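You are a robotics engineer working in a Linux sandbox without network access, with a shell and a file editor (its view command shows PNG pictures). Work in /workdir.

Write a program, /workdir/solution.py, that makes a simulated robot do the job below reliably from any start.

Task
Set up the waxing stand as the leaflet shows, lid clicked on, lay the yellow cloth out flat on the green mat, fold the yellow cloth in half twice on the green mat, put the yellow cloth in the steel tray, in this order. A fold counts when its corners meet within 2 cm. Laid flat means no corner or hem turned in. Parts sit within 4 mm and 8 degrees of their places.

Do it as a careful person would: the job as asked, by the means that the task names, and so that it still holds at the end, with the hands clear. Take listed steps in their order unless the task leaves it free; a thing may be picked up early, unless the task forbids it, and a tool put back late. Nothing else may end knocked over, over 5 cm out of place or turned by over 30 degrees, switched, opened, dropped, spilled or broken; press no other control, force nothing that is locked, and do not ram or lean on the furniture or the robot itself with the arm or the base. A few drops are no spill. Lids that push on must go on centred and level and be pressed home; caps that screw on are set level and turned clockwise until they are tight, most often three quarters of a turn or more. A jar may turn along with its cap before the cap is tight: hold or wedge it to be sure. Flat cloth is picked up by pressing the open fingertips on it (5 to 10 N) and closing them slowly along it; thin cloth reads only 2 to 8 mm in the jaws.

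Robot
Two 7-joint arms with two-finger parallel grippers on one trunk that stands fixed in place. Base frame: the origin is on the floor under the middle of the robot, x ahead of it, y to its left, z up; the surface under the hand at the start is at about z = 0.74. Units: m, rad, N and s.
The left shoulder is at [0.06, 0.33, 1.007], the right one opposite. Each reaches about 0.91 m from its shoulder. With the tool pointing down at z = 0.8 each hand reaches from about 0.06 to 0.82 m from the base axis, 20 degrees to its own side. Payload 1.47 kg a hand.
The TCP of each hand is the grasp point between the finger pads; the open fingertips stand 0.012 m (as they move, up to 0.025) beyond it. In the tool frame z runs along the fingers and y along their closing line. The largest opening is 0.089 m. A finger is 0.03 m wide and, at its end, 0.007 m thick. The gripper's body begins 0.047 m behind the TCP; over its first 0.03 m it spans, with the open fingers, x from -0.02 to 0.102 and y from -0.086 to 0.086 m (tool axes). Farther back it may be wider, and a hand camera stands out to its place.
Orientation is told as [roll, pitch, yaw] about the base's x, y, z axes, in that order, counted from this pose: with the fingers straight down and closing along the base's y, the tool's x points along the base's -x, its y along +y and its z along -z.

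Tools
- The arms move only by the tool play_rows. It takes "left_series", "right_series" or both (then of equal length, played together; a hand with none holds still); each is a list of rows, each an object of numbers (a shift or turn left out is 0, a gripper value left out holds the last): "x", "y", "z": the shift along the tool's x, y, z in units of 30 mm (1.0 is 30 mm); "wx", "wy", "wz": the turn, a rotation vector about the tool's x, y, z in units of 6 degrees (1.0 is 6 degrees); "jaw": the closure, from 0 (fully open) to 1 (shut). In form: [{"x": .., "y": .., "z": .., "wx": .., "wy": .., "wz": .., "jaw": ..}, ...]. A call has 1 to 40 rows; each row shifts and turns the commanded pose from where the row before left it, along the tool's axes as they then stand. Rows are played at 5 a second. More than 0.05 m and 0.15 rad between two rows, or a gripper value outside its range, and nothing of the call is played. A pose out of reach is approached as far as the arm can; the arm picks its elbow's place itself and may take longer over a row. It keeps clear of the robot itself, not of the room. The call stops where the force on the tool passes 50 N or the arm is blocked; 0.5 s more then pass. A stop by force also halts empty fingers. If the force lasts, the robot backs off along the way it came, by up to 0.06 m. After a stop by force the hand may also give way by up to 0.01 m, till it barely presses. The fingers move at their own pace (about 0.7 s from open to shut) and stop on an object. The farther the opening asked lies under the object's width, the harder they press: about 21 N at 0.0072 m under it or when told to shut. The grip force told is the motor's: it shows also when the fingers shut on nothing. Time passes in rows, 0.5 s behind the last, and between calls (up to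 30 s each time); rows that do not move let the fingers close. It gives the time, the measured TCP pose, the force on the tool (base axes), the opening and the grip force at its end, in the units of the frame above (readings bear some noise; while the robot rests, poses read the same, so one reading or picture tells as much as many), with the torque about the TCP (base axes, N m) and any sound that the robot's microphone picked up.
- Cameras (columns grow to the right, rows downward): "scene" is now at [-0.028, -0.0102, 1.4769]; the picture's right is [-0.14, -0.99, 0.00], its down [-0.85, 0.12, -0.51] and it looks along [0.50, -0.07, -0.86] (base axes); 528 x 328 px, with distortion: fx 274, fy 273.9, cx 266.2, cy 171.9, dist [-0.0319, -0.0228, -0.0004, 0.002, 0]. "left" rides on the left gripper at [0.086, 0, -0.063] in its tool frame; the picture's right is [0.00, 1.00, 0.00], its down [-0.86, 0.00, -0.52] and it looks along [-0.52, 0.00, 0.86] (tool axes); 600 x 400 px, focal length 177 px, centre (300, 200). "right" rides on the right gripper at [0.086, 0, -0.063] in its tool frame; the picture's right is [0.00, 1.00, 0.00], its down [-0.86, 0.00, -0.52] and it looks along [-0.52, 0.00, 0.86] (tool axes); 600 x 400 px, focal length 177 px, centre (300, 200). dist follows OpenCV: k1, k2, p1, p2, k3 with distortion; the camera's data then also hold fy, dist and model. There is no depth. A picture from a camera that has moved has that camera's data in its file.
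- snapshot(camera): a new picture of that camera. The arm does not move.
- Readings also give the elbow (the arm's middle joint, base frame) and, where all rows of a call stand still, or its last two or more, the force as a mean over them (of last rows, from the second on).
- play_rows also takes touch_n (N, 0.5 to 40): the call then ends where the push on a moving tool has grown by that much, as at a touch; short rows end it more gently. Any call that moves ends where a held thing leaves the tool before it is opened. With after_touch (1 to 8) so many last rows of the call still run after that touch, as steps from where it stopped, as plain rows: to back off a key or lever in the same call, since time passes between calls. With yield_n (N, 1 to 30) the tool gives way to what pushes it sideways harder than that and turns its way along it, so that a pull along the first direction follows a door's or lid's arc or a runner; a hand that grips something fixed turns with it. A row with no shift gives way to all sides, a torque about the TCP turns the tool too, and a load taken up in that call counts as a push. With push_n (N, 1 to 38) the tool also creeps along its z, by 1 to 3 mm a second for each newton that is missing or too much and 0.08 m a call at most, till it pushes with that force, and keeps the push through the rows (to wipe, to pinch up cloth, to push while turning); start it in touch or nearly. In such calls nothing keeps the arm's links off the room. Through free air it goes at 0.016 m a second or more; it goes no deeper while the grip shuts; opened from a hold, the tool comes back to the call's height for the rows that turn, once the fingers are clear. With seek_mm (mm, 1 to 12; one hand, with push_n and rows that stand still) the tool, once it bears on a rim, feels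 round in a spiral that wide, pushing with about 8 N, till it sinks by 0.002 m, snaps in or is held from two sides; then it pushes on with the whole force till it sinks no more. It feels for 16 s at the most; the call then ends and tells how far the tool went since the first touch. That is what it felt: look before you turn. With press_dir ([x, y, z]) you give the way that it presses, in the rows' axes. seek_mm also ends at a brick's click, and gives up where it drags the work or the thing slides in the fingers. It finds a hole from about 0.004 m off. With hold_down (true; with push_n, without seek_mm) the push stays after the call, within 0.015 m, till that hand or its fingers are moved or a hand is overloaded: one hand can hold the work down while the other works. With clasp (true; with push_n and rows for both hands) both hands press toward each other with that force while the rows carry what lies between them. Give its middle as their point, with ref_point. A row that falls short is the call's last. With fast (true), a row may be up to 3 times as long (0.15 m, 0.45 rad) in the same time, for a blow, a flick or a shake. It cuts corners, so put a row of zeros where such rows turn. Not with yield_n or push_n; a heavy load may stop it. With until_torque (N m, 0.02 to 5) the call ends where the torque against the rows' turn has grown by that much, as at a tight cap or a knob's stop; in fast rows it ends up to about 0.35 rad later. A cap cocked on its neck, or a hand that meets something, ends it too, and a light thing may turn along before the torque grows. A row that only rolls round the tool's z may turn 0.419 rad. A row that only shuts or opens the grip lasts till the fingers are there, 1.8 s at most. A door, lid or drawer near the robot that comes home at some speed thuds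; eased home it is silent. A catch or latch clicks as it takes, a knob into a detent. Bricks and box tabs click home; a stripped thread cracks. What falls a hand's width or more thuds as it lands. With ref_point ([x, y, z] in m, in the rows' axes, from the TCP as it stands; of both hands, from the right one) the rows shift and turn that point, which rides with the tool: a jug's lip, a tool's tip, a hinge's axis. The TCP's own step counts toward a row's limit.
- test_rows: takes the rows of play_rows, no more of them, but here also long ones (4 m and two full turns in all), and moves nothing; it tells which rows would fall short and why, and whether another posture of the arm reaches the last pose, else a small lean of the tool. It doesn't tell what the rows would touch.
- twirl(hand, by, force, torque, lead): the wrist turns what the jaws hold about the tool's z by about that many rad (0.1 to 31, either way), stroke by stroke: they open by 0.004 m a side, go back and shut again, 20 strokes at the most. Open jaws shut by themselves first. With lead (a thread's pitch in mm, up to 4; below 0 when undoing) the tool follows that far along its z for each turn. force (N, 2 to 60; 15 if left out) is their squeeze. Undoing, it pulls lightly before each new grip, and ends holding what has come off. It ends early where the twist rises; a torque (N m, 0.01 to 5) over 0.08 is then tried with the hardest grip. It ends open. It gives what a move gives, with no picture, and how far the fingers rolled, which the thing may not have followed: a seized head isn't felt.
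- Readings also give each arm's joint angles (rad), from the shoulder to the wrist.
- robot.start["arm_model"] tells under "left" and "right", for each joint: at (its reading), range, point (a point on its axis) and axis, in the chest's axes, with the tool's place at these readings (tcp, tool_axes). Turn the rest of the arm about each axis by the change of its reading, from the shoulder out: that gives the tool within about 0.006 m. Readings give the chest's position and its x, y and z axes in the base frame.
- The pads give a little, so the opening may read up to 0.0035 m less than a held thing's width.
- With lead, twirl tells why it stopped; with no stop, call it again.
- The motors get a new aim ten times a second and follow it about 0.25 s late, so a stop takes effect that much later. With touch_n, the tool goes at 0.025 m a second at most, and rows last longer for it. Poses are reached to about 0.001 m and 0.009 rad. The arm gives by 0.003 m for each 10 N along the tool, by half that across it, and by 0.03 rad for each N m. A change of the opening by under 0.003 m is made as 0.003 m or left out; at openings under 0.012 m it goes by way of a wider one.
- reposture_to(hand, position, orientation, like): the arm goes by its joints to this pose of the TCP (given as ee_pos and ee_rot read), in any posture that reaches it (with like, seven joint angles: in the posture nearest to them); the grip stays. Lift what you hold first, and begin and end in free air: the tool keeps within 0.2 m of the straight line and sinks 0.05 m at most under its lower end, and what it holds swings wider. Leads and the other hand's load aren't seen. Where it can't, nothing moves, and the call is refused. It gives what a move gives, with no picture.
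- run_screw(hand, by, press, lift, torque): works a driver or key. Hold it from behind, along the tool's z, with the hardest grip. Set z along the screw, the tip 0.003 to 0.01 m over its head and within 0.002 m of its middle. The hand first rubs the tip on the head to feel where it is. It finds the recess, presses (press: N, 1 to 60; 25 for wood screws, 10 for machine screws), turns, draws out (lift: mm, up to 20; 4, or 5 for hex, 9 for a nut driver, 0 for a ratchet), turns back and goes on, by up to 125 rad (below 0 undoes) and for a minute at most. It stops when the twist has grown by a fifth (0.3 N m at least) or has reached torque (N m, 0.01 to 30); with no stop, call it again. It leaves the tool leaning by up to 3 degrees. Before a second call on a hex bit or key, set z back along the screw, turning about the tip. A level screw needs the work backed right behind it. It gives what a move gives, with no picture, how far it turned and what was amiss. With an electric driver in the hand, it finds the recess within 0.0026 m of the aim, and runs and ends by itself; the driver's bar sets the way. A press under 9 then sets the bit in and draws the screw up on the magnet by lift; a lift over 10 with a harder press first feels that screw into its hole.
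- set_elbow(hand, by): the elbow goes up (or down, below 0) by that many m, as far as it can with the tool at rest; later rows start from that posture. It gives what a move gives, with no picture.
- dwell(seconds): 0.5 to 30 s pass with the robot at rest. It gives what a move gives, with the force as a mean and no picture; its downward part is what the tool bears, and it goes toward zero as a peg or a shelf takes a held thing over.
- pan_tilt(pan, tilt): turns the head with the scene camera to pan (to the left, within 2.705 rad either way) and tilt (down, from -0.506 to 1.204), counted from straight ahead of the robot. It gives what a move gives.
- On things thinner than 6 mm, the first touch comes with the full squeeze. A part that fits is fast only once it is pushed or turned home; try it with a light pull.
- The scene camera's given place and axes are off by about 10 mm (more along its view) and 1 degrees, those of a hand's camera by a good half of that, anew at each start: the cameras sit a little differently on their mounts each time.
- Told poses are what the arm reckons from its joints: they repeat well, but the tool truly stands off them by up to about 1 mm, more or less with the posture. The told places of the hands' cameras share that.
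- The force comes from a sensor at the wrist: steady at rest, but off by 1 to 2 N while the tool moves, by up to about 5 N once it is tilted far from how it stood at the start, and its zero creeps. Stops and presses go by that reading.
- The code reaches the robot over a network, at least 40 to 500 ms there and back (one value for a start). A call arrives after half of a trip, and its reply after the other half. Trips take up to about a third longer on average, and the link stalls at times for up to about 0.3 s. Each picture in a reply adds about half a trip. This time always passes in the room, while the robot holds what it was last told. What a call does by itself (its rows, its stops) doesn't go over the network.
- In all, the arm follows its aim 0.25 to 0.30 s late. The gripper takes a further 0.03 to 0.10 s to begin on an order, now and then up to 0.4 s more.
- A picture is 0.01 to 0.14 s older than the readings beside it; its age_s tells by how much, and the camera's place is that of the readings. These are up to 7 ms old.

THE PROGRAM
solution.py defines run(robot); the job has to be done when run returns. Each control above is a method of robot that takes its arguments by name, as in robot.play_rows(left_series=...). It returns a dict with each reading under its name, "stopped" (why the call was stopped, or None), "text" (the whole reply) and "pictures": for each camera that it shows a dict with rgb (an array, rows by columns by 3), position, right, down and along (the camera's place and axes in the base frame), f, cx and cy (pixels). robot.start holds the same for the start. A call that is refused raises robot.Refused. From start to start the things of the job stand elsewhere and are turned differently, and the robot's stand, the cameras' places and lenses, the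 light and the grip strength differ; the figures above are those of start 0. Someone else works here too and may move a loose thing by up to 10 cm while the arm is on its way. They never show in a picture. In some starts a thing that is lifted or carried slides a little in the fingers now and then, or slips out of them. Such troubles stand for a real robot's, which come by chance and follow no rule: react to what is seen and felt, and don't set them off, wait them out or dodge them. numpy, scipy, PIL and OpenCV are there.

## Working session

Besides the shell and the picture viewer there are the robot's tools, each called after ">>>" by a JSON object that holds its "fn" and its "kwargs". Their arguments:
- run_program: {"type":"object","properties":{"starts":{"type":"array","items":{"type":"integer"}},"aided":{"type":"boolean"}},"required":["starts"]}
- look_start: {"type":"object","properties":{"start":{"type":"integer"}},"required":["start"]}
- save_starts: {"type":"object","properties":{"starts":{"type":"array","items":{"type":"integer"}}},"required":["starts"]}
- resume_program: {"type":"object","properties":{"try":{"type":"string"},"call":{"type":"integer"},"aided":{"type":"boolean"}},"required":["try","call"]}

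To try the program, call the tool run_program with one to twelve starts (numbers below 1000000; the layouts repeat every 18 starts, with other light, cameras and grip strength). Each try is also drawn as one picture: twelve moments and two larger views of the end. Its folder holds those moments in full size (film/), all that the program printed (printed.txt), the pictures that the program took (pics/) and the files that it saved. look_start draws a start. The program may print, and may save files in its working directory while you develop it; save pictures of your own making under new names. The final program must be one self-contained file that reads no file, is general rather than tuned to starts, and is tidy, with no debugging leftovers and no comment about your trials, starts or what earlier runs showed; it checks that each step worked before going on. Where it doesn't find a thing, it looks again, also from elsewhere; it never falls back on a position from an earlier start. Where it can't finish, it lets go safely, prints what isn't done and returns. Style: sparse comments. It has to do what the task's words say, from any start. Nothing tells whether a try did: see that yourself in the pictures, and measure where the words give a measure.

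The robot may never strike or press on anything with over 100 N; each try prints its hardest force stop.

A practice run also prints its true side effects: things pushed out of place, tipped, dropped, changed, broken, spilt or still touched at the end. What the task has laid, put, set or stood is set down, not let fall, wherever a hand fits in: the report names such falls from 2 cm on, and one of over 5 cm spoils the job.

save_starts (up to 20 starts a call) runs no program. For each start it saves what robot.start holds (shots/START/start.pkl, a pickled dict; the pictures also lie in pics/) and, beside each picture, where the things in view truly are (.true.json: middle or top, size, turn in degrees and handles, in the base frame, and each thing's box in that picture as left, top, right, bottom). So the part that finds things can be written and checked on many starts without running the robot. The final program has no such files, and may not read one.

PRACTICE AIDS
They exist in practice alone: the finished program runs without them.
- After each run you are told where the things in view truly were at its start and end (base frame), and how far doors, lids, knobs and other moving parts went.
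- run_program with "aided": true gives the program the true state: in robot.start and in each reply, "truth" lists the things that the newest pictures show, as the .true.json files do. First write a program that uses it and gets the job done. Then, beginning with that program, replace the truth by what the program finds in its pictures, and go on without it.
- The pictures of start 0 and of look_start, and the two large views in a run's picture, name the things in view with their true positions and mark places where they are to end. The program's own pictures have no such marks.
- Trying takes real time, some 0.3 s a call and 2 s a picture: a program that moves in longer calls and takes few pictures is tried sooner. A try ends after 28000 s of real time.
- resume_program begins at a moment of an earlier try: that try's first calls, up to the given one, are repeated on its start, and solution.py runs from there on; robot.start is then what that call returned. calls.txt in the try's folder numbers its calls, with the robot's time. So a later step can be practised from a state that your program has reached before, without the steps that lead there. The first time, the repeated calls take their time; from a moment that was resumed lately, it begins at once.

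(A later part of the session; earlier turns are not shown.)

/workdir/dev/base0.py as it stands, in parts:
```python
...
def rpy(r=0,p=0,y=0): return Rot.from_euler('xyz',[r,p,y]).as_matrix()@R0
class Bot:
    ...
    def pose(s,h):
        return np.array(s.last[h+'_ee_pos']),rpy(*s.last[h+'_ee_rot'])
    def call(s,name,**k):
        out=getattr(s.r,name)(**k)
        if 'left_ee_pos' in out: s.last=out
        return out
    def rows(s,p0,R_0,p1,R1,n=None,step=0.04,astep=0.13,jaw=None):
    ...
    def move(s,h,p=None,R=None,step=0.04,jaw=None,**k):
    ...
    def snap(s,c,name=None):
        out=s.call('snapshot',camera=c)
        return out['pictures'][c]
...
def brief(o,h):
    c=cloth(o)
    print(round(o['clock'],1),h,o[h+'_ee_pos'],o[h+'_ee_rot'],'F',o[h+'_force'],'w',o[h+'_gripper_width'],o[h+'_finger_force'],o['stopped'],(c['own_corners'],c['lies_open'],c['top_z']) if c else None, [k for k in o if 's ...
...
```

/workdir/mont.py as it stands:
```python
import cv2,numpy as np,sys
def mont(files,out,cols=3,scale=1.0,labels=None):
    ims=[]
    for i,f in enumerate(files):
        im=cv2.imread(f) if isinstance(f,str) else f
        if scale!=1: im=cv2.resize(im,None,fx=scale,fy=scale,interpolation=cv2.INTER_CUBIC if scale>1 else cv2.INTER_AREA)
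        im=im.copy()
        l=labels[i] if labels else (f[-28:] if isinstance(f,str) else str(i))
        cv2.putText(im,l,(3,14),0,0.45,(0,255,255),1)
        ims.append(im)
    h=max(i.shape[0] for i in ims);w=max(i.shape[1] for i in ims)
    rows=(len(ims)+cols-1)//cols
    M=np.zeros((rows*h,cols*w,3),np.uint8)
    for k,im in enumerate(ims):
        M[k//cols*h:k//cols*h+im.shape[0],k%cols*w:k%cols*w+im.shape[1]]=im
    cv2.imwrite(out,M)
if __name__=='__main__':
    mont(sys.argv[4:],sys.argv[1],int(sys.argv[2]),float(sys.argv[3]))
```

>>> {"fn": "run_program", "kwargs": {"starts": [0], "aided": true}}

```text
start 0: the program ran to its end; ended at 23 s after 17 calls; force stops 0; side effects: wax cloth is still touched; picture: runs/004_start0/film.png
truly, at the start (base frame, m): wax pot middle [0.537, 0.386, 0.769], turned -16.0 degrees; felt dauber middle [0.383, 0.382, 0.777], turned -5.0 degrees; billet rest middle [0.43, 0.245, 0.767], turned 23.0 degrees; billet rest middle [0.6, 0.287, 0.767], turned -104.0 degrees; sample billet middle [0.55, 0.465, 0.752], turned 175.0 degrees; pot lid middle [0.51, 0.237, 0.748], turned -161.0 degrees; yellow cloth middle [0.429, -0.445, 0.763], its own corners [[0.423, -0.402, 0.745], [0.339, -0.497, 0.774], [0.42, -0.467, 0.774], [0.565, -0.412, 0.741]], 28% lying open; green mat top [0.435, -0.055, 0.743], turned -90.0 degrees; wax tray top [0.403, -0.431, 0.744], turned -117.0 degrees; steel tray middle [0.403, -0.431, 0.752], turned -117.0 degrees; leaflet middle [0.789, 0.153, 0.873], turned -90.0 degrees
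truly, at the end (base frame, m): wax pot middle [0.537, 0.386, 0.769], turned -16.0 degrees; felt dauber middle [0.383, 0.382, 0.777], turned -5.0 degrees; billet rest middle [0.43, 0.245, 0.767], turned 23.0 degrees; billet rest middle [0.6, 0.287, 0.767], turned -104.0 degrees; sample billet middle [0.55, 0.465, 0.752], turned 175.0 degrees; pot lid middle [0.51, 0.237, 0.748], turned -161.0 degrees; yellow cloth middle [0.415, -0.094, 1.022], its own corners [[0.433, -0.068, 0.953], [0.426, -0.081, 0.828], [0.453, -0.151, 0.947], [0.439, -0.074, 1.176]], 11% lying open; green mat top [0.435, -0.055, 0.743], turned -90.0 degrees; wax tray top [0.397, -0.435, 0.744], turned -118.0 degrees
nd): the force on the tool changed by as much as was asked; the commanded pose now lies on the row's line, as far along as the tool got
7.2 right [0.548, -0.4186, 0.7883] [-0.002, 0.0, -0.304] F [0.1, -0.3, 1.3] w 0.0441 0.1 stopped in row 4 (right hand): the force on the tool changed by as much as was asked; the commanded pose now lies on the row's line, as far along as the tool got ([[0.423, -0.402, 0.745], [0.339, -0.497, 0.775], [0.42, -0.467, 0.774], [0.575, -0.421, 0.741]], 0.29, 0.8) []
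11.5 right [0.5498, -0.4166, 0.7895] [0.008, -0.009, -0.302] F [2.1, 0.5, 6.5] w 0.0017 20.6 None ([[0.419, -0.407, 0.745], [0.332, -0.499, 0.774], [0.415, -0.47, 0.773], [0.555, -0.394, 0.741]], 0.29, 0.799) []
clock: 11.5
left_ee_pos: [0.3994, 0.35, 0.9997]
left_ee_rot: [0.0, 0.002, 0.3]
left_force: [0.2, -0.1, -0.1]
left_mean force: [0.2, -0.05, -0.17]
left_torque: [0.01, 0.03, 0.01]
left_gripper_width: 0.0888
left_finger_force: 0.1
left_joint angles: [0.45, -0.515, -0.428, 2.382, -0.216, 1.243, -2.698]
left_elbow: [-0.0228, 0.394, 1.2861]
right_ee_pos: [0.5498, -0.4166, 0.7895]
right_ee_rot: [0.008, -0.009, -0.302]
right_force: [2.1, 0.5, 6.5]
right_mean force: [0.99, 1.47, 6.46]
right_torque: [0.06, 0.06, -0.03]
right_gripper_width: 0.0017
right_finger_force: 20.6
right_joint angles: [1.834, -0.927, -1.871, 2.058, -1.066, 1.047, -2.325]
right_elbow: [0.1719, -0.5521, 1.171]
right joints allow a turn about the tool's z of: [5.934, -0.698]
chest position: [-0.0001, 0.0001, 1.007]
chest axes: [[1.0, 0.0, 0.0001], [0.0, 1.0, -0.0001], [-0.0001, 0.0001, 1.0]]
head pan, tilt: [-0.136, 1.042]
28.19644808769226
13.2 right [0.5466, -0.4191, 0.8455] [-0.004, 0.004, -0.304] F [0.2, 0.1, -0.1] w 0.0017 21.1 None ([[0.418, -0.407, 0.745], [0.332, -0.499, 0.775], [0.426, -0.462, 0.771], [0.542, -0.391, 0.8]], 0.29, 0.828) []
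16.8 right [0.4603, -0.4196, 1.22] [0.0, 0.002, -0.3] F [0.4, 0.3, -0.4] w 0.0017 20.9 None ([[0.447, -0.386, 0.952], [0.435, -0.396, 0.827], [0.465, -0.466, 0.946], [0.461, -0.392, 1.176]], 0.11, 1.202) []
65.50795245170593
20.3 right [0.4399, -0.1009, 1.2191] [0.002, 0.0, -0.296] F [-0.1, 0.1, -0.5] w 0.0017 21.1 None ([[0.432, -0.064, 0.951], [0.427, -0.055, 0.829], [0.464, -0.147, 0.947], [0.439, -0.074, 1.174]], 0.11, 1.201) []
22.9 right [0.44, -0.1013, 1.22] [0.002, 0.0, -0.298] F [0.2, 0.1, -0.4] w 0.0017 20.7 None ([[0.433, -0.067, 0.953], [0.424, -0.085, 0.828], [0.458, -0.151, 0.948], [0.439, -0.074, 1.175]], 0.12, 1.202) []
101.25480151176453
```

```bash
cd /workdir; ls runs/004_start0/pics/*.png; python3 mont.py v/a.png 3 0.9 $(ls runs/004_start0/pics/*.png | tail -n +4)
```

```text
runs/004_start0/pics/000_left.png
runs/004_start0/pics/000_right.png
runs/004_start0/pics/000_scene.png
runs/004_start0/pics/003_right.png
runs/004_start0/pics/009_right.png
runs/004_start0/pics/011_right.png
runs/004_start0/pics/012_scene.png
runs/004_start0/pics/014_right.png
runs/004_start0/pics/015_scene.png
runs/004_start0/pics/019_right.png
runs/004_start0/pics/020_scene.png
```

View /workdir/v/a.png

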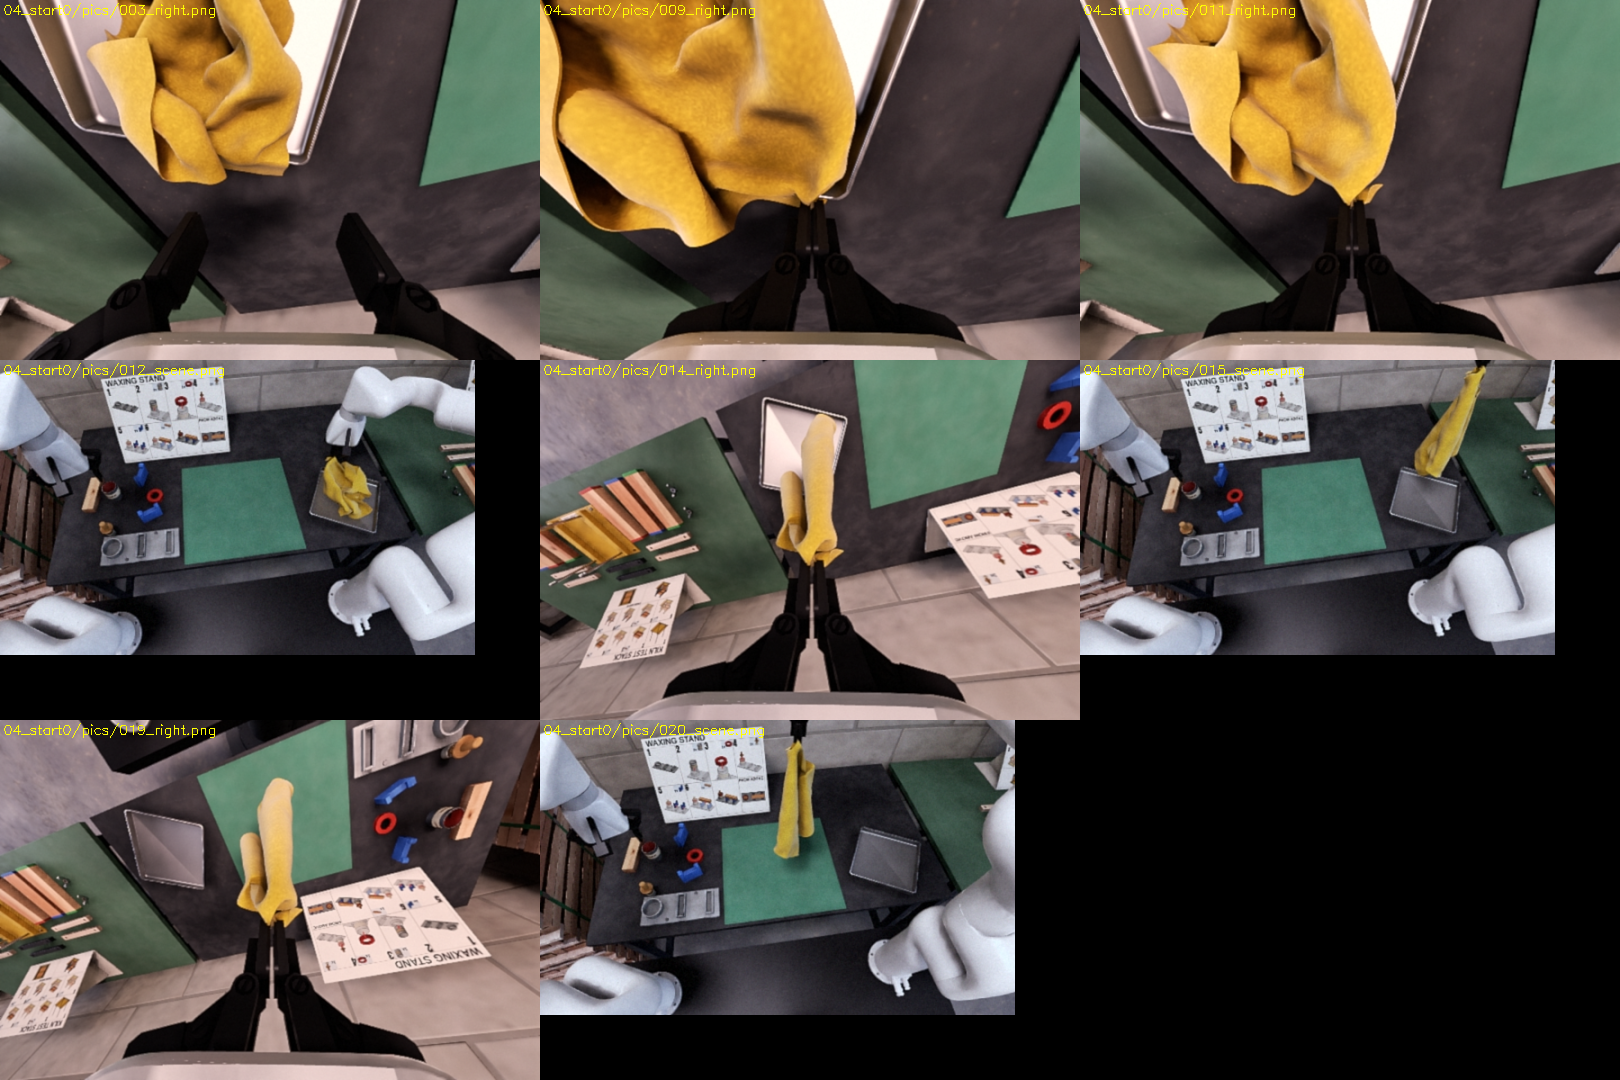

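View /workdir/runs/004_start0/film.png

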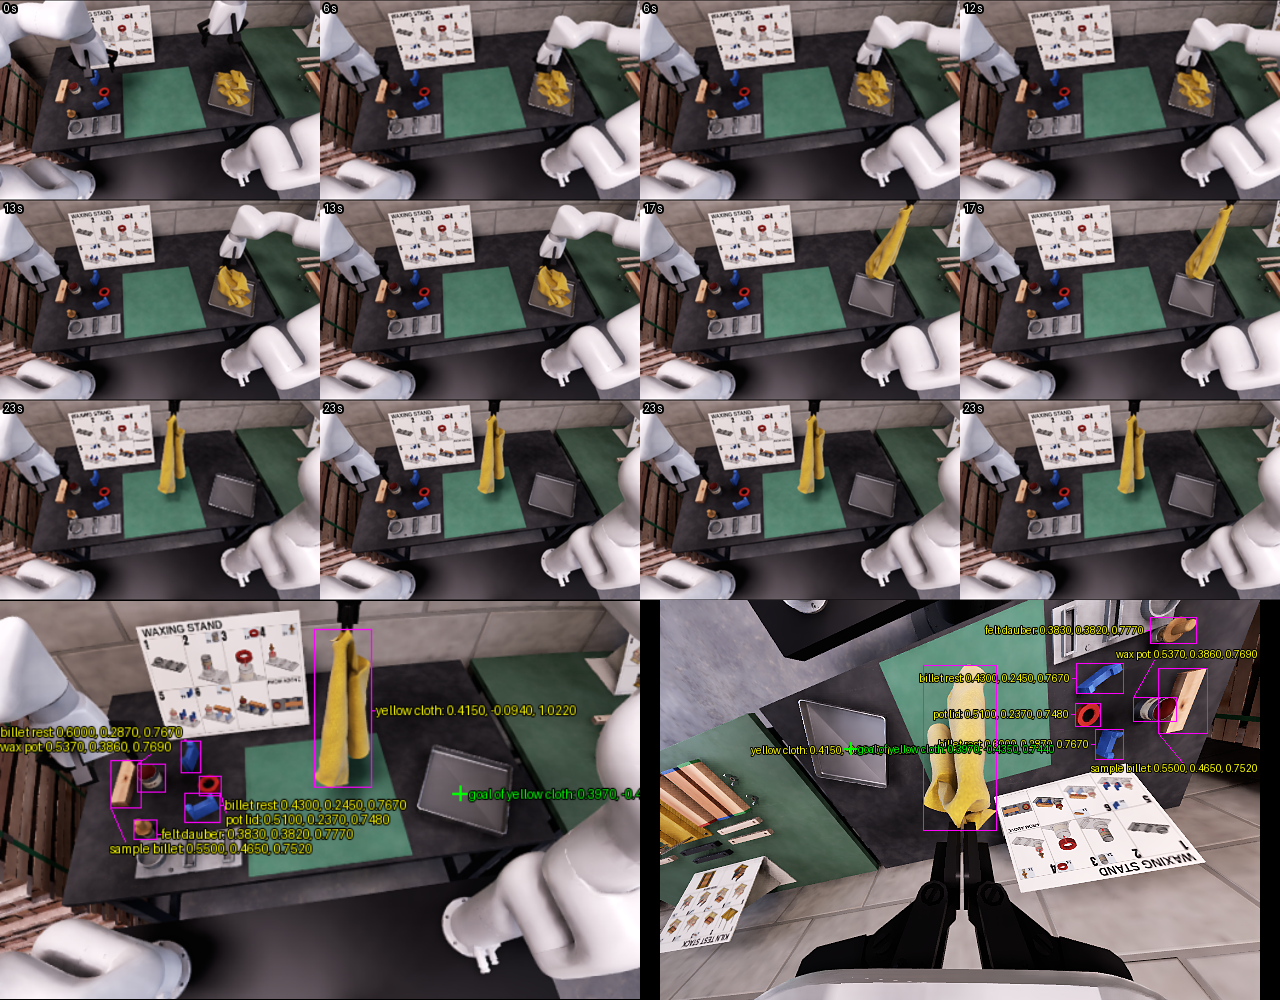

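```bash
cd /workdir; which gcc cc g++ clang tcc; cat >> dev/base0.py <<'E'
def path(b,h,pts,R=None,step=0.03,**k):
    p0,R_0=b.pose(h); rows=[]
    for p in pts:
        R1=R if R is not None else R_0
        if isinstance(p,tuple): p,R1=p
        rows+=b.rows(p0,R_0,p,R1,step=step); p0=np.array(p);R_0=R1
    while rows:
        o=b.call('play_rows',**{h+'_series':rows[:40]},**k); rows=rows[40:]
    return o
def both(b,L,Rr,step=0.03,jaw=None,**k):
    cur={h:b.pose(h) for h in('left','right')}; rows={'left':[],'right':[]}
    for l,r in zip(L,Rr):
        n=max(len(b.rows(*cur['left'],*l,step=step)),len(b.rows(*cur['right'],*r,step=step)))
        for h,t in(('left',l),('right',r)):
            rows[h]+=b.rows(*cur[h],*t,n=n,jaw=jaw); cur[h]=(np.array(t[0],float),t[1])
    for i in range(0,len(rows['left']),40):
        o=b.call('play_rows',left_series=rows['left'][i:i+40],right_series=rows['right'][i:i+40],**k)
        if o['stopped']: print('STOP',o['stopped'])
    return o
E
cat dev/base0.py > solution.py; cat >> solution.py <<'E'
def run(robot):
    b=Bot(robot)
    t=time.time()
    R=rpy(0,0,-0.3)
    o=path(b,'right',[[0.62,-0.10,1.17],[0.62,-0.10,1.13],[0.52,-0.10,1.02],[0.27,-0.10,0.80],[0.23,-0.10,0.79]],R);brief(o,'right')
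    b.snap('scene')
    o=b.move('left',[0.48,0.10,1.0],rpy(0,0,0.3))
    b.snap('left')
    print(time.time()-t)
E
```

```text
which: no gcc in (/usr/local/sbin:/usr/local/bin:/usr/sbin:/usr/bin:/sbin:/bin)
which: no cc in (/usr/local/sbin:/usr/local/bin:/usr/sbin:/usr/bin:/sbin:/bin)
which: no g++ in (/usr/local/sbin:/usr/local/bin:/usr/sbin:/usr/bin:/sbin:/bin)
which: no clang in (/usr/local/sbin:/usr/local/bin:/usr/sbin:/usr/bin:/sbin:/bin)
which: no tcc in (/usr/local/sbin:/usr/local/bin:/usr/sbin:/usr/bin:/sbin:/bin)
```

>>> {"fn": "resume_program", "kwargs": {"try": "runs/004_start0", "call": 17, "aided": true}}

```text
start 0: the program ran to its end; ended at 28 s after 4 calls; force stops 0; side effects: wax cloth is still touched; picture: runs/005_start0/film.png
truly, at the start (base frame, m): wax pot middle [0.537, 0.386, 0.769], turned -16.0 degrees; felt dauber middle [0.383, 0.382, 0.777], turned -5.0 degrees; billet rest middle [0.43, 0.245, 0.767], turned 23.0 degrees; billet rest middle [0.6, 0.287, 0.767], turned -104.0 degrees; sample billet middle [0.55, 0.465, 0.752], turned 175.0 degrees; pot lid middle [0.51, 0.237, 0.748], turned -161.0 degrees; yellow cloth middle [0.429, -0.445, 0.763], its own corners [[0.423, -0.402, 0.745], [0.339, -0.497, 0.774], [0.42, -0.467, 0.774], [0.565, -0.412, 0.741]], 28% lying open; green mat top [0.435, -0.055, 0.743], turned -90.0 degrees; wax tray top [0.403, -0.431, 0.744], turned -117.0 degrees; steel tray middle [0.403, -0.431, 0.752], turned -117.0 degrees; leaflet middle [0.789, 0.153, 0.873], turned -90.0 degrees
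truly, at the end (base frame, m): wax pot middle [0.537, 0.386, 0.769], turned -16.0 degrees; felt dauber middle [0.383, 0.382, 0.777], turned -5.0 degrees; billet rest middle [0.43, 0.245, 0.767], turned 23.0 degrees; billet rest middle [0.6, 0.287, 0.767], turned -104.0 degrees; sample billet middle [0.55, 0.465, 0.752], turned 175.0 degrees; pot lid middle [0.51, 0.237, 0.748], turned -161.0 degrees; yellow cloth middle [0.557, -0.094, 0.983], its own corners [[0.574, -0.067, 0.914], [0.566, -0.082, 0.789], [0.6, -0.148, 0.908], [0.581, -0.072, 1.14]], 12% lying open; green mat top [0.435, -0.055, 0.743], turned -90.0 degrees; wax tray top [0.397, -0.435, 0.744], turned -118.0 degrees; leaflet middle [0.789, 0.153, 0.873], turned -90.0 degrees
25.3 right [0.5812, -0.1008, 1.18] [-0.004, -0.002, -0.298] F [0.5, -0.5, -0.8] w 0.0021 20.6 None ([[0.575, -0.068, 0.913], [0.571, -0.088, 0.788], [0.606, -0.15, 0.909], [0.581, -0.072, 1.14]], 0.11, 1.162) []
21.064180612564087
```

```bash
cd /workdir; cat runs/005_start0/printed.txt; cat runs/005_start0/calls.txt | tail -8; ls runs/005_start0/pics | tail -5
```

```text
25.3 right [0.5812, -0.1008, 1.18] [-0.004, -0.002, -0.298] F [0.5, -0.5, -0.8] w 0.0021 20.6 None ([[0.575, -0.068, 0.913], [0.571, -0.088, 0.788], [0.606, -0.15, 0.909], [0.581, -0.072, 1.14]], 0.11, 1.162) []
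21.064180612564087
14 20.3 s play_rows
15 22.9 s dwell
16 23.0 s snapshot
17 23.2 s snapshot
18 25.3 s play_rows
19 25.4 s snapshot
20 27.5 s play_rows
21 27.7 s snapshot
022_scene.png
024_scene.json
024_scene.png
026_left.json
026_left.png
```

```bash
cd /workdir; cat >> dev/base0.py <<'E'
SH={'left':np.array([.06,.33,1.007]),'right':np.array([.06,-.33,1.007])}
def reach(h,p,R):
    z=R[:,2];a=np.array(p)-0.247*z-SH[h];par=a@z
    return np.hypot(par,np.linalg.norm(a-par*z)-0.076)
_call=Bot.call
def call2(s,name,**k):
    o=_call(s,name,**k)
    extra=[l for l in o['text'].split('\n') if not any(l.startswith(w) for w in('clock','left_','right_','chest','head','left joints','right joints','pictures'))]
    if extra: print('   >>',name,extra)
    return o
Bot.call=call2
E
cat dev/base0.py > solution.py; cat >> solution.py <<'E'
def run(robot):
    b=Bot(robot)
    t=time.time()
    R=rpy(0,0,-0.3);Rt=rpy(0,-0.3,-0.3)
    o=path(b,'right',[([0.62,-0.10,1.17],Rt),([0.62,-0.10,1.13],Rt),([0.52,-0.10,1.02],R),[0.27,-0.10,0.80],[0.23,-0.10,0.79]],R);brief(o,'right')
    b.snap('scene')
    o=b.move('left',[0.48,0.10,1.0],rpy(0,0,0.3))
    b.snap('left')
    print(time.time()-t)
E
```

```text
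(no output)
```

>>> {"fn": "resume_program", "kwargs": {"try": "runs/004_start0", "call": 17, "aided": true}}

```text
start 0: the program ran to its end; ended at 32 s after 4 calls; force stops 0; side effects: wax cloth is still touched; picture: runs/006_start0/film.png
truly, at the start (base frame, m): wax pot middle [0.537, 0.386, 0.769], turned -16.0 degrees; felt dauber middle [0.383, 0.382, 0.777], turned -5.0 degrees; billet rest middle [0.43, 0.245, 0.767], turned 23.0 degrees; billet rest middle [0.6, 0.287, 0.767], turned -104.0 degrees; sample billet middle [0.55, 0.465, 0.752], turned 175.0 degrees; pot lid middle [0.51, 0.237, 0.748], turned -161.0 degrees; yellow cloth middle [0.429, -0.445, 0.763], its own corners [[0.423, -0.402, 0.745], [0.339, -0.497, 0.774], [0.42, -0.467, 0.774], [0.565, -0.412, 0.741]], 28% lying open; green mat top [0.435, -0.055, 0.743], turned -90.0 degrees; wax tray top [0.403, -0.431, 0.744], turned -117.0 degrees; steel tray middle [0.403, -0.431, 0.752], turned -117.0 degrees; leaflet middle [0.789, 0.153, 0.873], turned -90.0 degrees
truly, at the end (base frame, m): wax pot middle [0.537, 0.386, 0.769], turned -16.0 degrees; felt dauber middle [0.383, 0.382, 0.777], turned -5.0 degrees; billet rest middle [0.43, 0.245, 0.767], turned 23.0 degrees; billet rest middle [0.6, 0.287, 0.767], turned -104.0 degrees; sample billet middle [0.55, 0.465, 0.752], turned 175.0 degrees; pot lid middle [0.51, 0.237, 0.748], turned -161.0 degrees; yellow cloth middle [0.371, -0.078, 0.754], its own corners [[0.436, -0.05, 0.744], [0.553, -0.017, 0.744], [0.455, -0.144, 0.755], [0.241, -0.083, 0.768]], 37% lying open; green mat top [0.435, -0.055, 0.743], turned -90.0 degrees; wax tray top [0.397, -0.435, 0.744], turned -118.0 degrees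; leaflet middle [0.789, 0.153, 0.873], turned -90.0 degrees; steel tray middle [0.397, -0.435, 0.752], turned -118.0 degrees
29.6 right [0.2298, -0.1022, 0.7901] [-0.004, 0.002, -0.298] F [0.5, 0.3, -0.1] w 0.0021 20.6 None ([[0.436, -0.05, 0.744], [0.553, -0.017, 0.744], [0.458, -0.142, 0.754], [0.241, -0.083, 0.768]], 0.37, 0.779) []
   >> snapshot ['taken']
   >> snapshot ['taken']
41.916831493377686
```

```bash
cd /workdir; python3 mont.py v/a.png 2 1.2 $(ls runs/006_start0/pics/*.png | tail -n 2)
```

```text
(no output)
```

View /workdir/v/a.png

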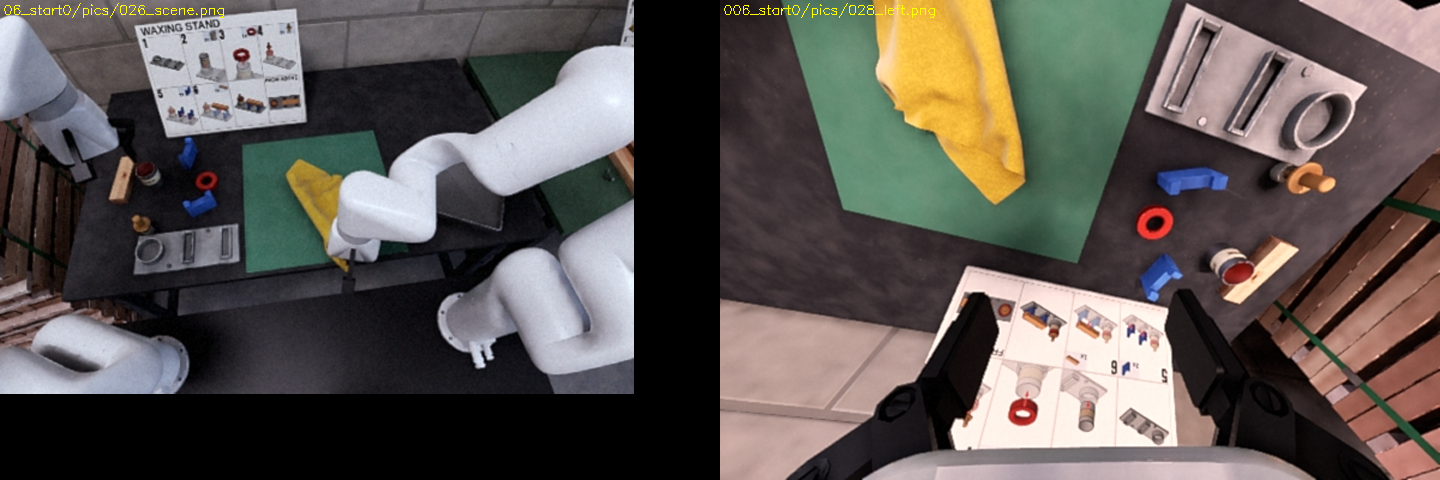

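```bash
cd /workdir; python3 - <<'E'
import pickle
for i in range(18):
    s=pickle.load(open(f'shots/{i}/start.pkl','rb'))
    print(i,[(c,p['f'],p['cx'],p['cy'],p.get('dist'),p['rgb'].shape) for c,p in s['pictures'].items()][1:], s['pictures']['scene']['f'])
E
cat > dev/motion.py <<'E'
import numpy as np
import cv2
from scipy import ndimage
from scipy.optimize import least_squares
from scipy.spatial.transform import Rotation

HANDS = ('left', 'right')
SIDE = {'left': 1, 'right': -1}
SHOULDER = {h: np.array([0.06, 0.33 * s, 1.007]) for h, s in SIDE.items()}
FINGERS_DOWN = np.diag([-1.0, 1.0, -1.0])
OPENING = 0.089
ARM_SPAN = 0.63
UP = np.array([0.0, 0.0, 1.0])


class Trouble(Exception):
    pass


def rotvec(v):
    return Rotation.from_rotvec(v).as_matrix()


def heading(a):
    return np.array([np.cos(a), np.sin(a)])


def bearing(v):
    return float(np.arctan2(v[1], v[0]))


def wrap(a, period=2 * np.pi):
    return (a + period / 2) % period - period / 2


def unit(v):
    return np.asarray(v, float) / max(np.linalg.norm(v), 1e-9)


def at(xy, z):
    return np.array([xy[0], xy[1], z], float)


def jaw_for(width):
    return float(np.clip(1 - width / OPENING, 0, 1))


class Pose:
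    """Place of the TCP, yaw (not wrapped) and lean: the way the fingers point off the plumb line, in rad."""

    def __init__(self, p, yaw, lean=(0.0, 0.0)):
        self.p, self.yaw, self.lean = np.array(p, float), float(yaw), np.array(lean, float)

    @property
    def R(self):
        return rotvec([self.lean[1], -self.lean[0], 0]) @ rotvec([0, 0, self.yaw]) @ FINGERS_DOWN

    @staticmethod
    def of(p, R, near):
        z = R[:, 2]
        lean = unit(z[:2]) * np.arccos(np.clip(-z[2], -1, 1))
        flat = rotvec([-lean[1], lean[0], 0]) @ R @ FINGERS_DOWN
        return Pose(p, near + wrap(bearing(flat[:2, 0]) - near), lean)

    def shifted(self, d):
        return Pose(self.p + d, self.yaw, self.lean)

    def raised(self, z):
        return Pose(at(self.p, z), self.yaw, self.lean)

    def toward(self, other, t):
        return Pose(self.p + t * (other.p - self.p), self.yaw + t * (other.yaw - self.yaw),
                    self.lean + t * (other.lean - self.lean))


def azimuth(hand, p):
    return bearing(np.asarray(p)[:2] - SHOULDER[hand][:2])


def stretch(hand, pose):
    """Distance from shoulder to wrist that the pose takes."""
    z = pose.R[:, 2]
    a = pose.p - 0.247 * z - SHOULDER[hand]
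    along = a @ z
    return float(np.hypot(along, np.linalg.norm(a - along * z) - 0.076))


def wrist_room(hand, p, yaw):
    """How far the last joint stays from its ends, in rad."""
    return np.pi - 0.09 - abs(SIDE[hand] * (yaw - azimuth(hand, p)) - np.pi)


def reaching(hand, p, yaw, way=None, most=0.9):
    """The pose at p that leans no more than the reach needs."""
    way = heading(azimuth(hand, p)) if way is None else way
    for lean in np.arange(0, most + 0.01, 0.02):
        pose = Pose(p, yaw, lean * way)
        if stretch(hand, pose) <= ARM_SPAN:
            break
    return pose


class Body:
    """Moves the arms and keeps the newest readings."""

    def __init__(self, robot):
        self.robot = robot
        self.state = dict(robot.start)
        self.aim = {h: self.pose(h) for h in HANDS}

    def call(self, name, **args):
        reply = getattr(self.robot, name)(**args)
        self.state.update({k: v for k, v in reply.items() if k != 'pictures'})
        return reply

    def pose(self, hand):
        p = np.array(self.state[hand + '_ee_pos'])
        R = Rotation.from_euler('xyz', self.state[hand + '_ee_rot']).as_matrix() @ FINGERS_DOWN
        near = azimuth(hand, p) + SIDE[hand] * (self.state[hand + '_joint angles'][6] + np.pi)
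        return Pose.of(p, R, near)

    def width(self, hand):
        return self.state[hand + '_gripper_width']

    def force(self, hand):
        return np.array(self.state[hand + '_force'])

    @staticmethod
    def rows_through(poses):
        rows = []
        for a, b in zip(poses, poses[1:]):
            shift = a.R.T @ (b.p - a.p) / 0.03
            turn = Rotation.from_matrix(a.R.T @ b.R).as_rotvec() / np.radians(6)
            rows.append(dict(zip(('x', 'y', 'z', 'wx', 'wy', 'wz'), map(float, (*shift, *turn)))))
        return rows

    def steps(self, routes, step):
        tracks = {h: [self.aim[h]] for h in routes}
        for leg in zip(*routes.values()):
            legs = {h: (tracks[h][-1], b) for h, b in zip(routes, leg)}
            n = max(max(np.linalg.norm(b.p - a.p) / step,
                        np.hypot(b.yaw - a.yaw, np.linalg.norm(b.lean - a.lean)) / 0.135)
                    for a, b in legs.values())
            n = max(1, int(np.ceil(n - 1e-6)))
            for h, (a, b) in legs.items():
                tracks[h] += [a.toward(b, (i + 1) / n) for i in range(n)]
        return tracks

    def follow(self, routes, step=0.045, jaw=None, rest=0, **options):
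        """Takes the hands through their lists of poses; tells whether they got to the end."""
        tracks = self.steps(routes, step)
        for track in tracks.values():
            track += [track[-1]] * rest
        count = len(next(iter(tracks.values()))) - 1
        for i in range(0, count, 40):
            series = {}
            for h, track in tracks.items():
                rows = series[h + '_series'] = self.rows_through(track[i:i + 41])
                closure = jaw.get(h) if isinstance(jaw, dict) else jaw
                if closure is not None:
                    rows[0]['jaw'] = float(closure)
            reply = self.call('play_rows', **series, **options)
            arrived = not reply['stopped']
            for h, track in tracks.items():
                goal, now = track[min(i + 40, count)], self.pose(h)
                near = np.linalg.norm(now.p - goal.p) < 0.004 and np.linalg.norm(now.R - goal.R) < 0.06
                self.aim[h] = goal if near and not reply['stopped'] else now
                arrived = arrived and near
            if not arrived:
                return False
        return True

    def go(self, hand, *poses, **options):
        return self.follow({hand: poses}, **options)

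    def grip(self, hands, closures, **options):
        rows = [{'jaw': float(c)} for c in closures]
        reply = self.call('play_rows', **{h + '_series': rows for h in hands}, **options)
        if 'push_n' in options:
            self.aim.update({h: self.pose(h) for h in hands})
        return reply
E
cat > dev/dbg.py <<'E'

import time, pickle
def truth(b,name):
    return [t for t in b.state.get('truth',[]) if t['name']==name]
def cl(b):
    c=truth(b,'yellow cloth')
    return (c[0]['own_corners'],c[0]['lies_open'],c[0]['top_z']) if c else None
def brief(b,tag='',hands=HANDS):
    s=b.state
    print('%s t=%.1f'%(tag,s['clock']),*['%s %s F%s w%.4f'%(h[0],s[h+'_ee_pos'],s[h+'_force'],s[h+'_gripper_width']) for h in hands],cl(b))
_call=Body.call
def call2(s,name,**k):
    o=_call(s,name,**k)
    extra=[l for l in o['text'].split('\n') if not any(l.startswith(w) for w in('clock','left_','right_','chest','head','left joints','right joints','pictures','taken'))]
    if extra: print('   >>',name,[e[:220] for e in extra])
    return o
Body.call=call2
def snap(b,c): return b.call('snapshot',camera=c)['pictures'][c]
def pinch(b,poses,w0=0.03,push=6,zt=0.743):
    j0=jaw_for(w0)
    b.follow({h:[p.raised(0.80),p.raised(zt+0.032)] for h,p in poses.items()},jaw=j0)
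    hs=list(poses)
    b.grip(hs,[j0]*5+list(np.linspace(j0,1,6))+[1],push_n=push)
    brief(b,'pinched',hs)
E
cat dev/motion.py dev/dbg.py > solution.py; cat >> solution.py <<'E'
def run(robot):
    b=Body(robot);t=time.time()
    print(b.aim['left'].yaw,b.aim['right'].yaw)
    b.go('right',Pose([0.25,-0.16,0.79],-0.6))
    b.go('left',Pose([0.50,0.0,0.92],0.3));snap(b,'left');brief(b)
    P=Pose([0.515,-0.03,0.8],0.0)
    pinch(b,{'left':P});snap(b,'left')
    print(time.time()-t)
    b.follow({'left':[Pose([0.50,0.0,0.92],0.3),Pose([0.55,0.07,1.02],0.8)],'right':[Pose([0.35,-0.18,0.92],-0.6),Pose([0.55,-0.19,1.02],-0.3)]},step=0.035)
    brief(b);snap(b,'scene')
    b.follow({'left':[Pose([0.55,0.17,1.02],0.8)],'right':[Pose([0.55,-0.29,1.02],-0.3)]},step=0.005,touch_n=3)
    brief(b);snap(b,'scene')
    L,R=b.aim['left'],b.aim['right']
    f=lambda P,x,z:Pose([x,P.p[1],z],P.yaw)
    b.follow({h:[f(P,0.55,0.96),f(P,0.33,0.79),f(P,0.29,0.775)] for h,P in(('left',L),('right',R))},step=0.03)
    brief(b);snap(b,'scene')
    b.grip(HANDS,[jaw_for(0.03)])
    b.follow({h:[b.aim[h].raised(0.85),Pose([0.45,0.2*SIDE[h],1.0],0.3*SIDE[h])] for h in HANDS})
    brief(b);snap(b,'scene');snap(b,'right')
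    print(time.time()-t)
E
```

```text
0 [('right', 176.8, 300.0, 200.0, None, (400, 600, 3)), ('left', 176.8, 300.0, 200.0, None, (400, 600, 3))] 274.0
1 [('right', 176.8, 300.0, 200.0, None, (400, 600, 3)), ('left', 176.8, 300.0, 200.0, None, (400, 600, 3))] 290.6
2 [('right', 176.8, 300.0, 200.0, None, (400, 600, 3)), ('left', 176.8, 300.0, 200.0, None, (400, 600, 3))] 266.4
3 [('right', 176.8, 300.0, 200.0, None, (400, 600, 3)), ('left', 176.8, 300.0, 200.0, None, (400, 600, 3))] 263.2
4 [('right', 176.8, 300.0, 200.0, None, (400, 600, 3)), ('left', 176.8, 300.0, 200.0, None, (400, 600, 3))] 263.3
5 [('right', 176.8, 300.0, 200.0, None, (400, 600, 3)), ('left', 176.8, 300.0, 200.0, None, (400, 600, 3))] 275.9
6 [('right', 176.8, 300.0, 200.0, None, (400, 600, 3)), ('left', 176.8, 300.0, 200.0, None, (400, 600, 3))] 261.6
7 [('right', 176.8, 300.0, 200.0, None, (400, 600, 3)), ('left', 176.8, 300.0, 200.0, None, (400, 600, 3))] 291.6
8 [('right', 176.8, 300.0, 200.0, None, (400, 600, 3)), ('left', 176.8, 300.0, 200.0, None, (400, 600, 3))] 262.3
9 [('right', 176.8, 300.0, 200.0, None, (400, 600, 3)), ('left', 176.8, 300.0, 200.0, None, (400, 600, 3))] 270.8
10 [('right', 176.8, 300.0, 200.0, None, (400, 600, 3)), ('left', 176.8, 300.0, 200.0, None, (400, 600, 3))] 281.6
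11 [('right', 176.8, 300.0, 200.0, None, (400, 600, 3)), ('left', 176.8, 300.0, 200.0, None, (400, 600, 3))] 286.4
12 [('right', 176.8, 300.0, 200.0, None, (400, 600, 3)), ('left', 176.8, 300.0, 200.0, None, (400, 600, 3))] 286.8
13 [('right', 176.8, 300.0, 200.0, None, (400, 600, 3)), ('left', 176.8, 300.0, 200.0, None, (400, 600, 3))] 263.3
14 [('right', 176.8, 300.0, 200.0, None, (400, 600, 3)), ('left', 176.8, 300.0, 200.0, None, (400, 600, 3))] 288.1
15 [('right', 176.8, 300.0, 200.0, None, (400, 600, 3)), ('left', 176.8, 300.0, 200.0, None, (400, 600, 3))] 265.1
16 [('right', 176.8, 300.0, 200.0, None, (400, 600, 3)), ('left', 176.8, 300.0, 200.0, None, (400, 600, 3))] 265.2
17 [('right', 176.8, 300.0, 200.0, None, (400, 600, 3)), ('left', 176.8, 300.0, 200.0, None, (400, 600, 3))] 263.1
```

>>> {"fn": "resume_program", "kwargs": {"try": "runs/006_start0", "call": 21, "aided": true}}

```text
start 0: the program ran to its end; ended at 59 s after 16 calls; force stops 0; side effects: none; picture: runs/007_start0/film.png
truly, at the start (base frame, m): wax pot middle [0.537, 0.386, 0.769], turned -16.0 degrees; felt dauber middle [0.383, 0.382, 0.777], turned -5.0 degrees; billet rest middle [0.43, 0.245, 0.767], turned 23.0 degrees; billet rest middle [0.6, 0.287, 0.767], turned -104.0 degrees; sample billet middle [0.55, 0.465, 0.752], turned 175.0 degrees; pot lid middle [0.51, 0.237, 0.748], turned -161.0 degrees; yellow cloth middle [0.429, -0.445, 0.763], its own corners [[0.423, -0.402, 0.745], [0.339, -0.497, 0.774], [0.42, -0.467, 0.774], [0.565, -0.412, 0.741]], 28% lying open; green mat top [0.435, -0.055, 0.743], turned -90.0 degrees; wax tray top [0.403, -0.431, 0.744], turned -117.0 degrees; steel tray middle [0.403, -0.431, 0.752], turned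 -117.0 degrees; leaflet middle [0.789, 0.153, 0.873], turned -90.0 degrees
truly, at the end (base frame, m): wax pot middle [0.537, 0.386, 0.769], turned -16.0 degrees; felt dauber middle [0.383, 0.382, 0.777], turned -5.0 degrees; billet rest middle [0.43, 0.245, 0.767], turned 23.0 degrees; billet rest middle [0.6, 0.287, 0.767], turned -104.0 degrees; sample billet middle [0.55, 0.465, 0.752], turned 175.0 degrees; pot lid middle [0.51, 0.237, 0.748], turned -161.0 degrees; yellow cloth middle [0.423, -0.22, 0.751], its own corners [[0.497, -0.21, 0.748], [0.535, -0.075, 0.744], [0.455, -0.274, 0.74], [0.303, -0.261, 0.767]], 33% lying open; green mat top [0.435, -0.055, 0.743], turned -90.0 degrees; wax tray top [0.397, -0.435, 0.744], turned -118.0 degrees; steel tray middle [0.397, -0.435, 0.752], turned -118.0 degrees; leaflet middle [0.789, 0.153, 0.873], turned -90.0 degrees
0.29799899999958335 -0.29799599999333326
 t=35.4 l [0.5013, 0.0009, 0.9224] F[0.0, 0.1, -0.3] w0.0888 r [0.249, -0.1598, 0.7898] F[0.3, 0.3, -0.1] w0.0017 ([[0.435, -0.05, 0.744], [0.551, -0.016, 0.745], [0.455, -0.143, 0.755], [0.264, -0.139, 0.763]], 0.35, 0.779)
pinched t=41.1 l [0.5179, -0.0298, 0.7683] F[-0.7, 0.4, 6.1] w0.0000 ([[0.435, -0.05, 0.744], [0.552, -0.02, 0.746], [0.456, -0.143, 0.755], [0.263, -0.139, 0.763]], 0.35, 0.779)
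34.47160315513611
 t=45.2 l [0.5505, 0.0684, 1.0158] F[0.1, 0.1, -0.2] w0.0000 r [0.549, -0.1901, 1.0213] F[0.2, 0.1, -0.3] w0.0017 ([[0.508, -0.102, 0.759], [0.553, -0.018, 0.744], [0.478, -0.184, 0.744], [0.553, -0.162, 0.979]], 0.18, 1.004)
 t=50.3 l [0.549, 0.1698, 1.0212] F[-0.2, -0.1, 0.1] w0.0000 r [0.5494, -0.2887, 1.0212] F[0.5, 0.4, -0.5] w0.0017 ([[0.527, -0.19, 0.761], [0.538, -0.065, 0.744], [0.465, -0.275, 0.741], [0.553, -0.261, 0.979]], 0.22, 1.004)
 t=54.0 l [0.2988, 0.1665, 0.7862] F[11.0, 3.2, 18.5] w0.0000 r [0.2901, -0.2881, 0.7755] F[0.7, 0.0, -0.2] w0.0017 ([[0.497, -0.21, 0.748], [0.535, -0.075, 0.744], [0.455, -0.274, 0.74], [0.3, -0.272, 0.762]], 0.33, 0.771)
 t=58.5 l [0.4465, 0.201, 0.9851] F[0.6, 0.2, -0.2] w0.0300 r [0.4494, -0.1987, 1.0013] F[0.6, 0.2, -0.3] w0.0296 ([[0.497, -0.21, 0.748], [0.535, -0.075, 0.744], [0.455, -0.274, 0.74], [0.303, -0.261, 0.767]], 0.33, 0.769)
88.92260885238647
```

```bash
cd /workdir; python3 mont.py v/a.png 3 0.9 $(ls runs/007_start0/pics/*.png | tail -n 7)
```

```text
(no output)
```

View /workdir/v/a.png

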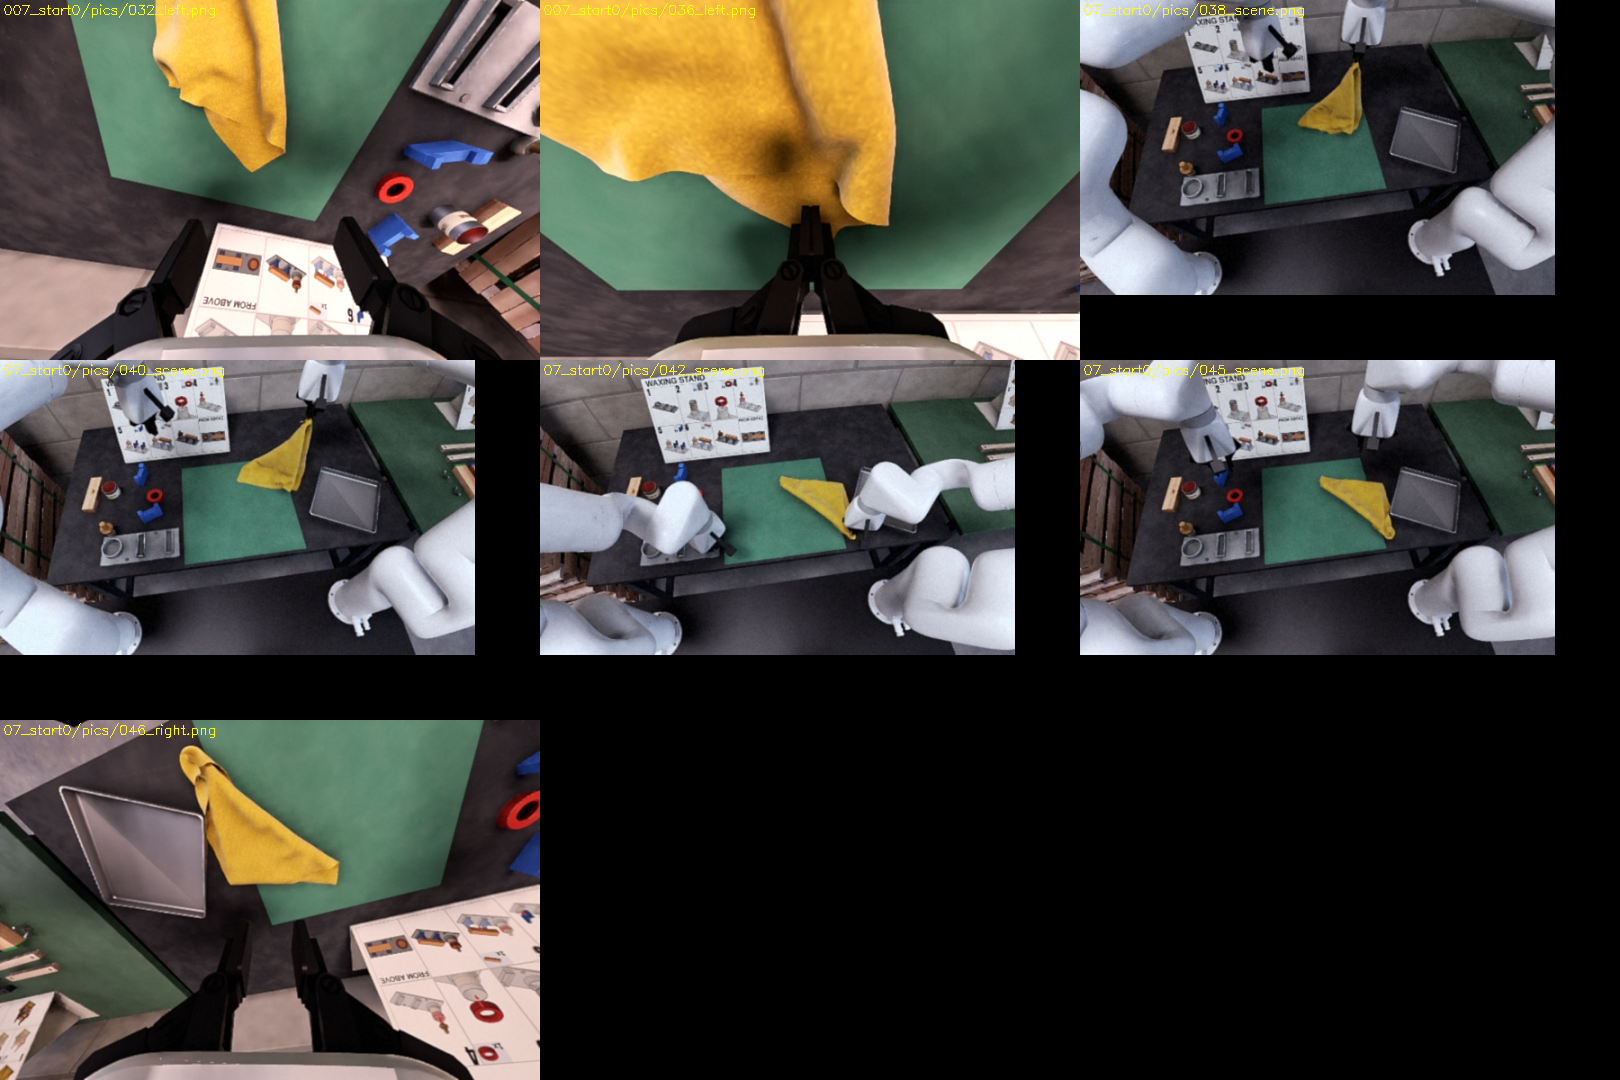

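```bash
cd /workdir; cat >> dev/dbg.py <<'E'
def tip(w): return 0.012+0.013*np.sqrt(max(0,1-(w/0.089)**2))
def pinch(b,poses,w0=0.045,push=7,zt=0.743,n=8,verbose=True):
    j0=jaw_for(w0)
    b.follow({h:[p.raised(0.80),p.raised(zt+tip(w0)+0.006)] for h,p in poses.items()},jaw=j0)
    hs=list(poses)
    b.grip(hs,[j0]*8,push_n=push)
    if verbose: brief(b,'pressed',hs)
    b.grip(hs,list(np.linspace(j0,1,n+1))[1:]+[1,1],push_n=push)
    brief(b,'pinched w0=%.3f push=%g n=%d'%(w0,push,n),hs)
E
cat dev/motion.py dev/dbg.py > solution.py; cat >> solution.py <<'E'
def run(robot):
    b=Body(robot);t=time.time()
    for xy,w0,push,n in [((0.515,-0.03),0.03,7,6),((0.515,-0.03),0.045,7,8),((0.47,-0.09),0.03,7,8),((0.47,-0.09),0.045,3,8),((0.40,-0.07),0.06,7,8)]:
        P=Pose([*xy,0.8],0.0)
        pinch(b,{'left':P},w0,push,n=n);snap(b,'left')
        b.go('left',P.raised(0.82),step=0.02);brief(b,'lifted',['left']);snap(b,'left')
        b.go('left',P.raised(0.775),step=0.02)
        b.grip(['left'],[jaw_for(0.04)])
        b.go('left',P.raised(0.84));snap(b,'left')
        print(time.time()-t)
E
```

```text
(no output)
```

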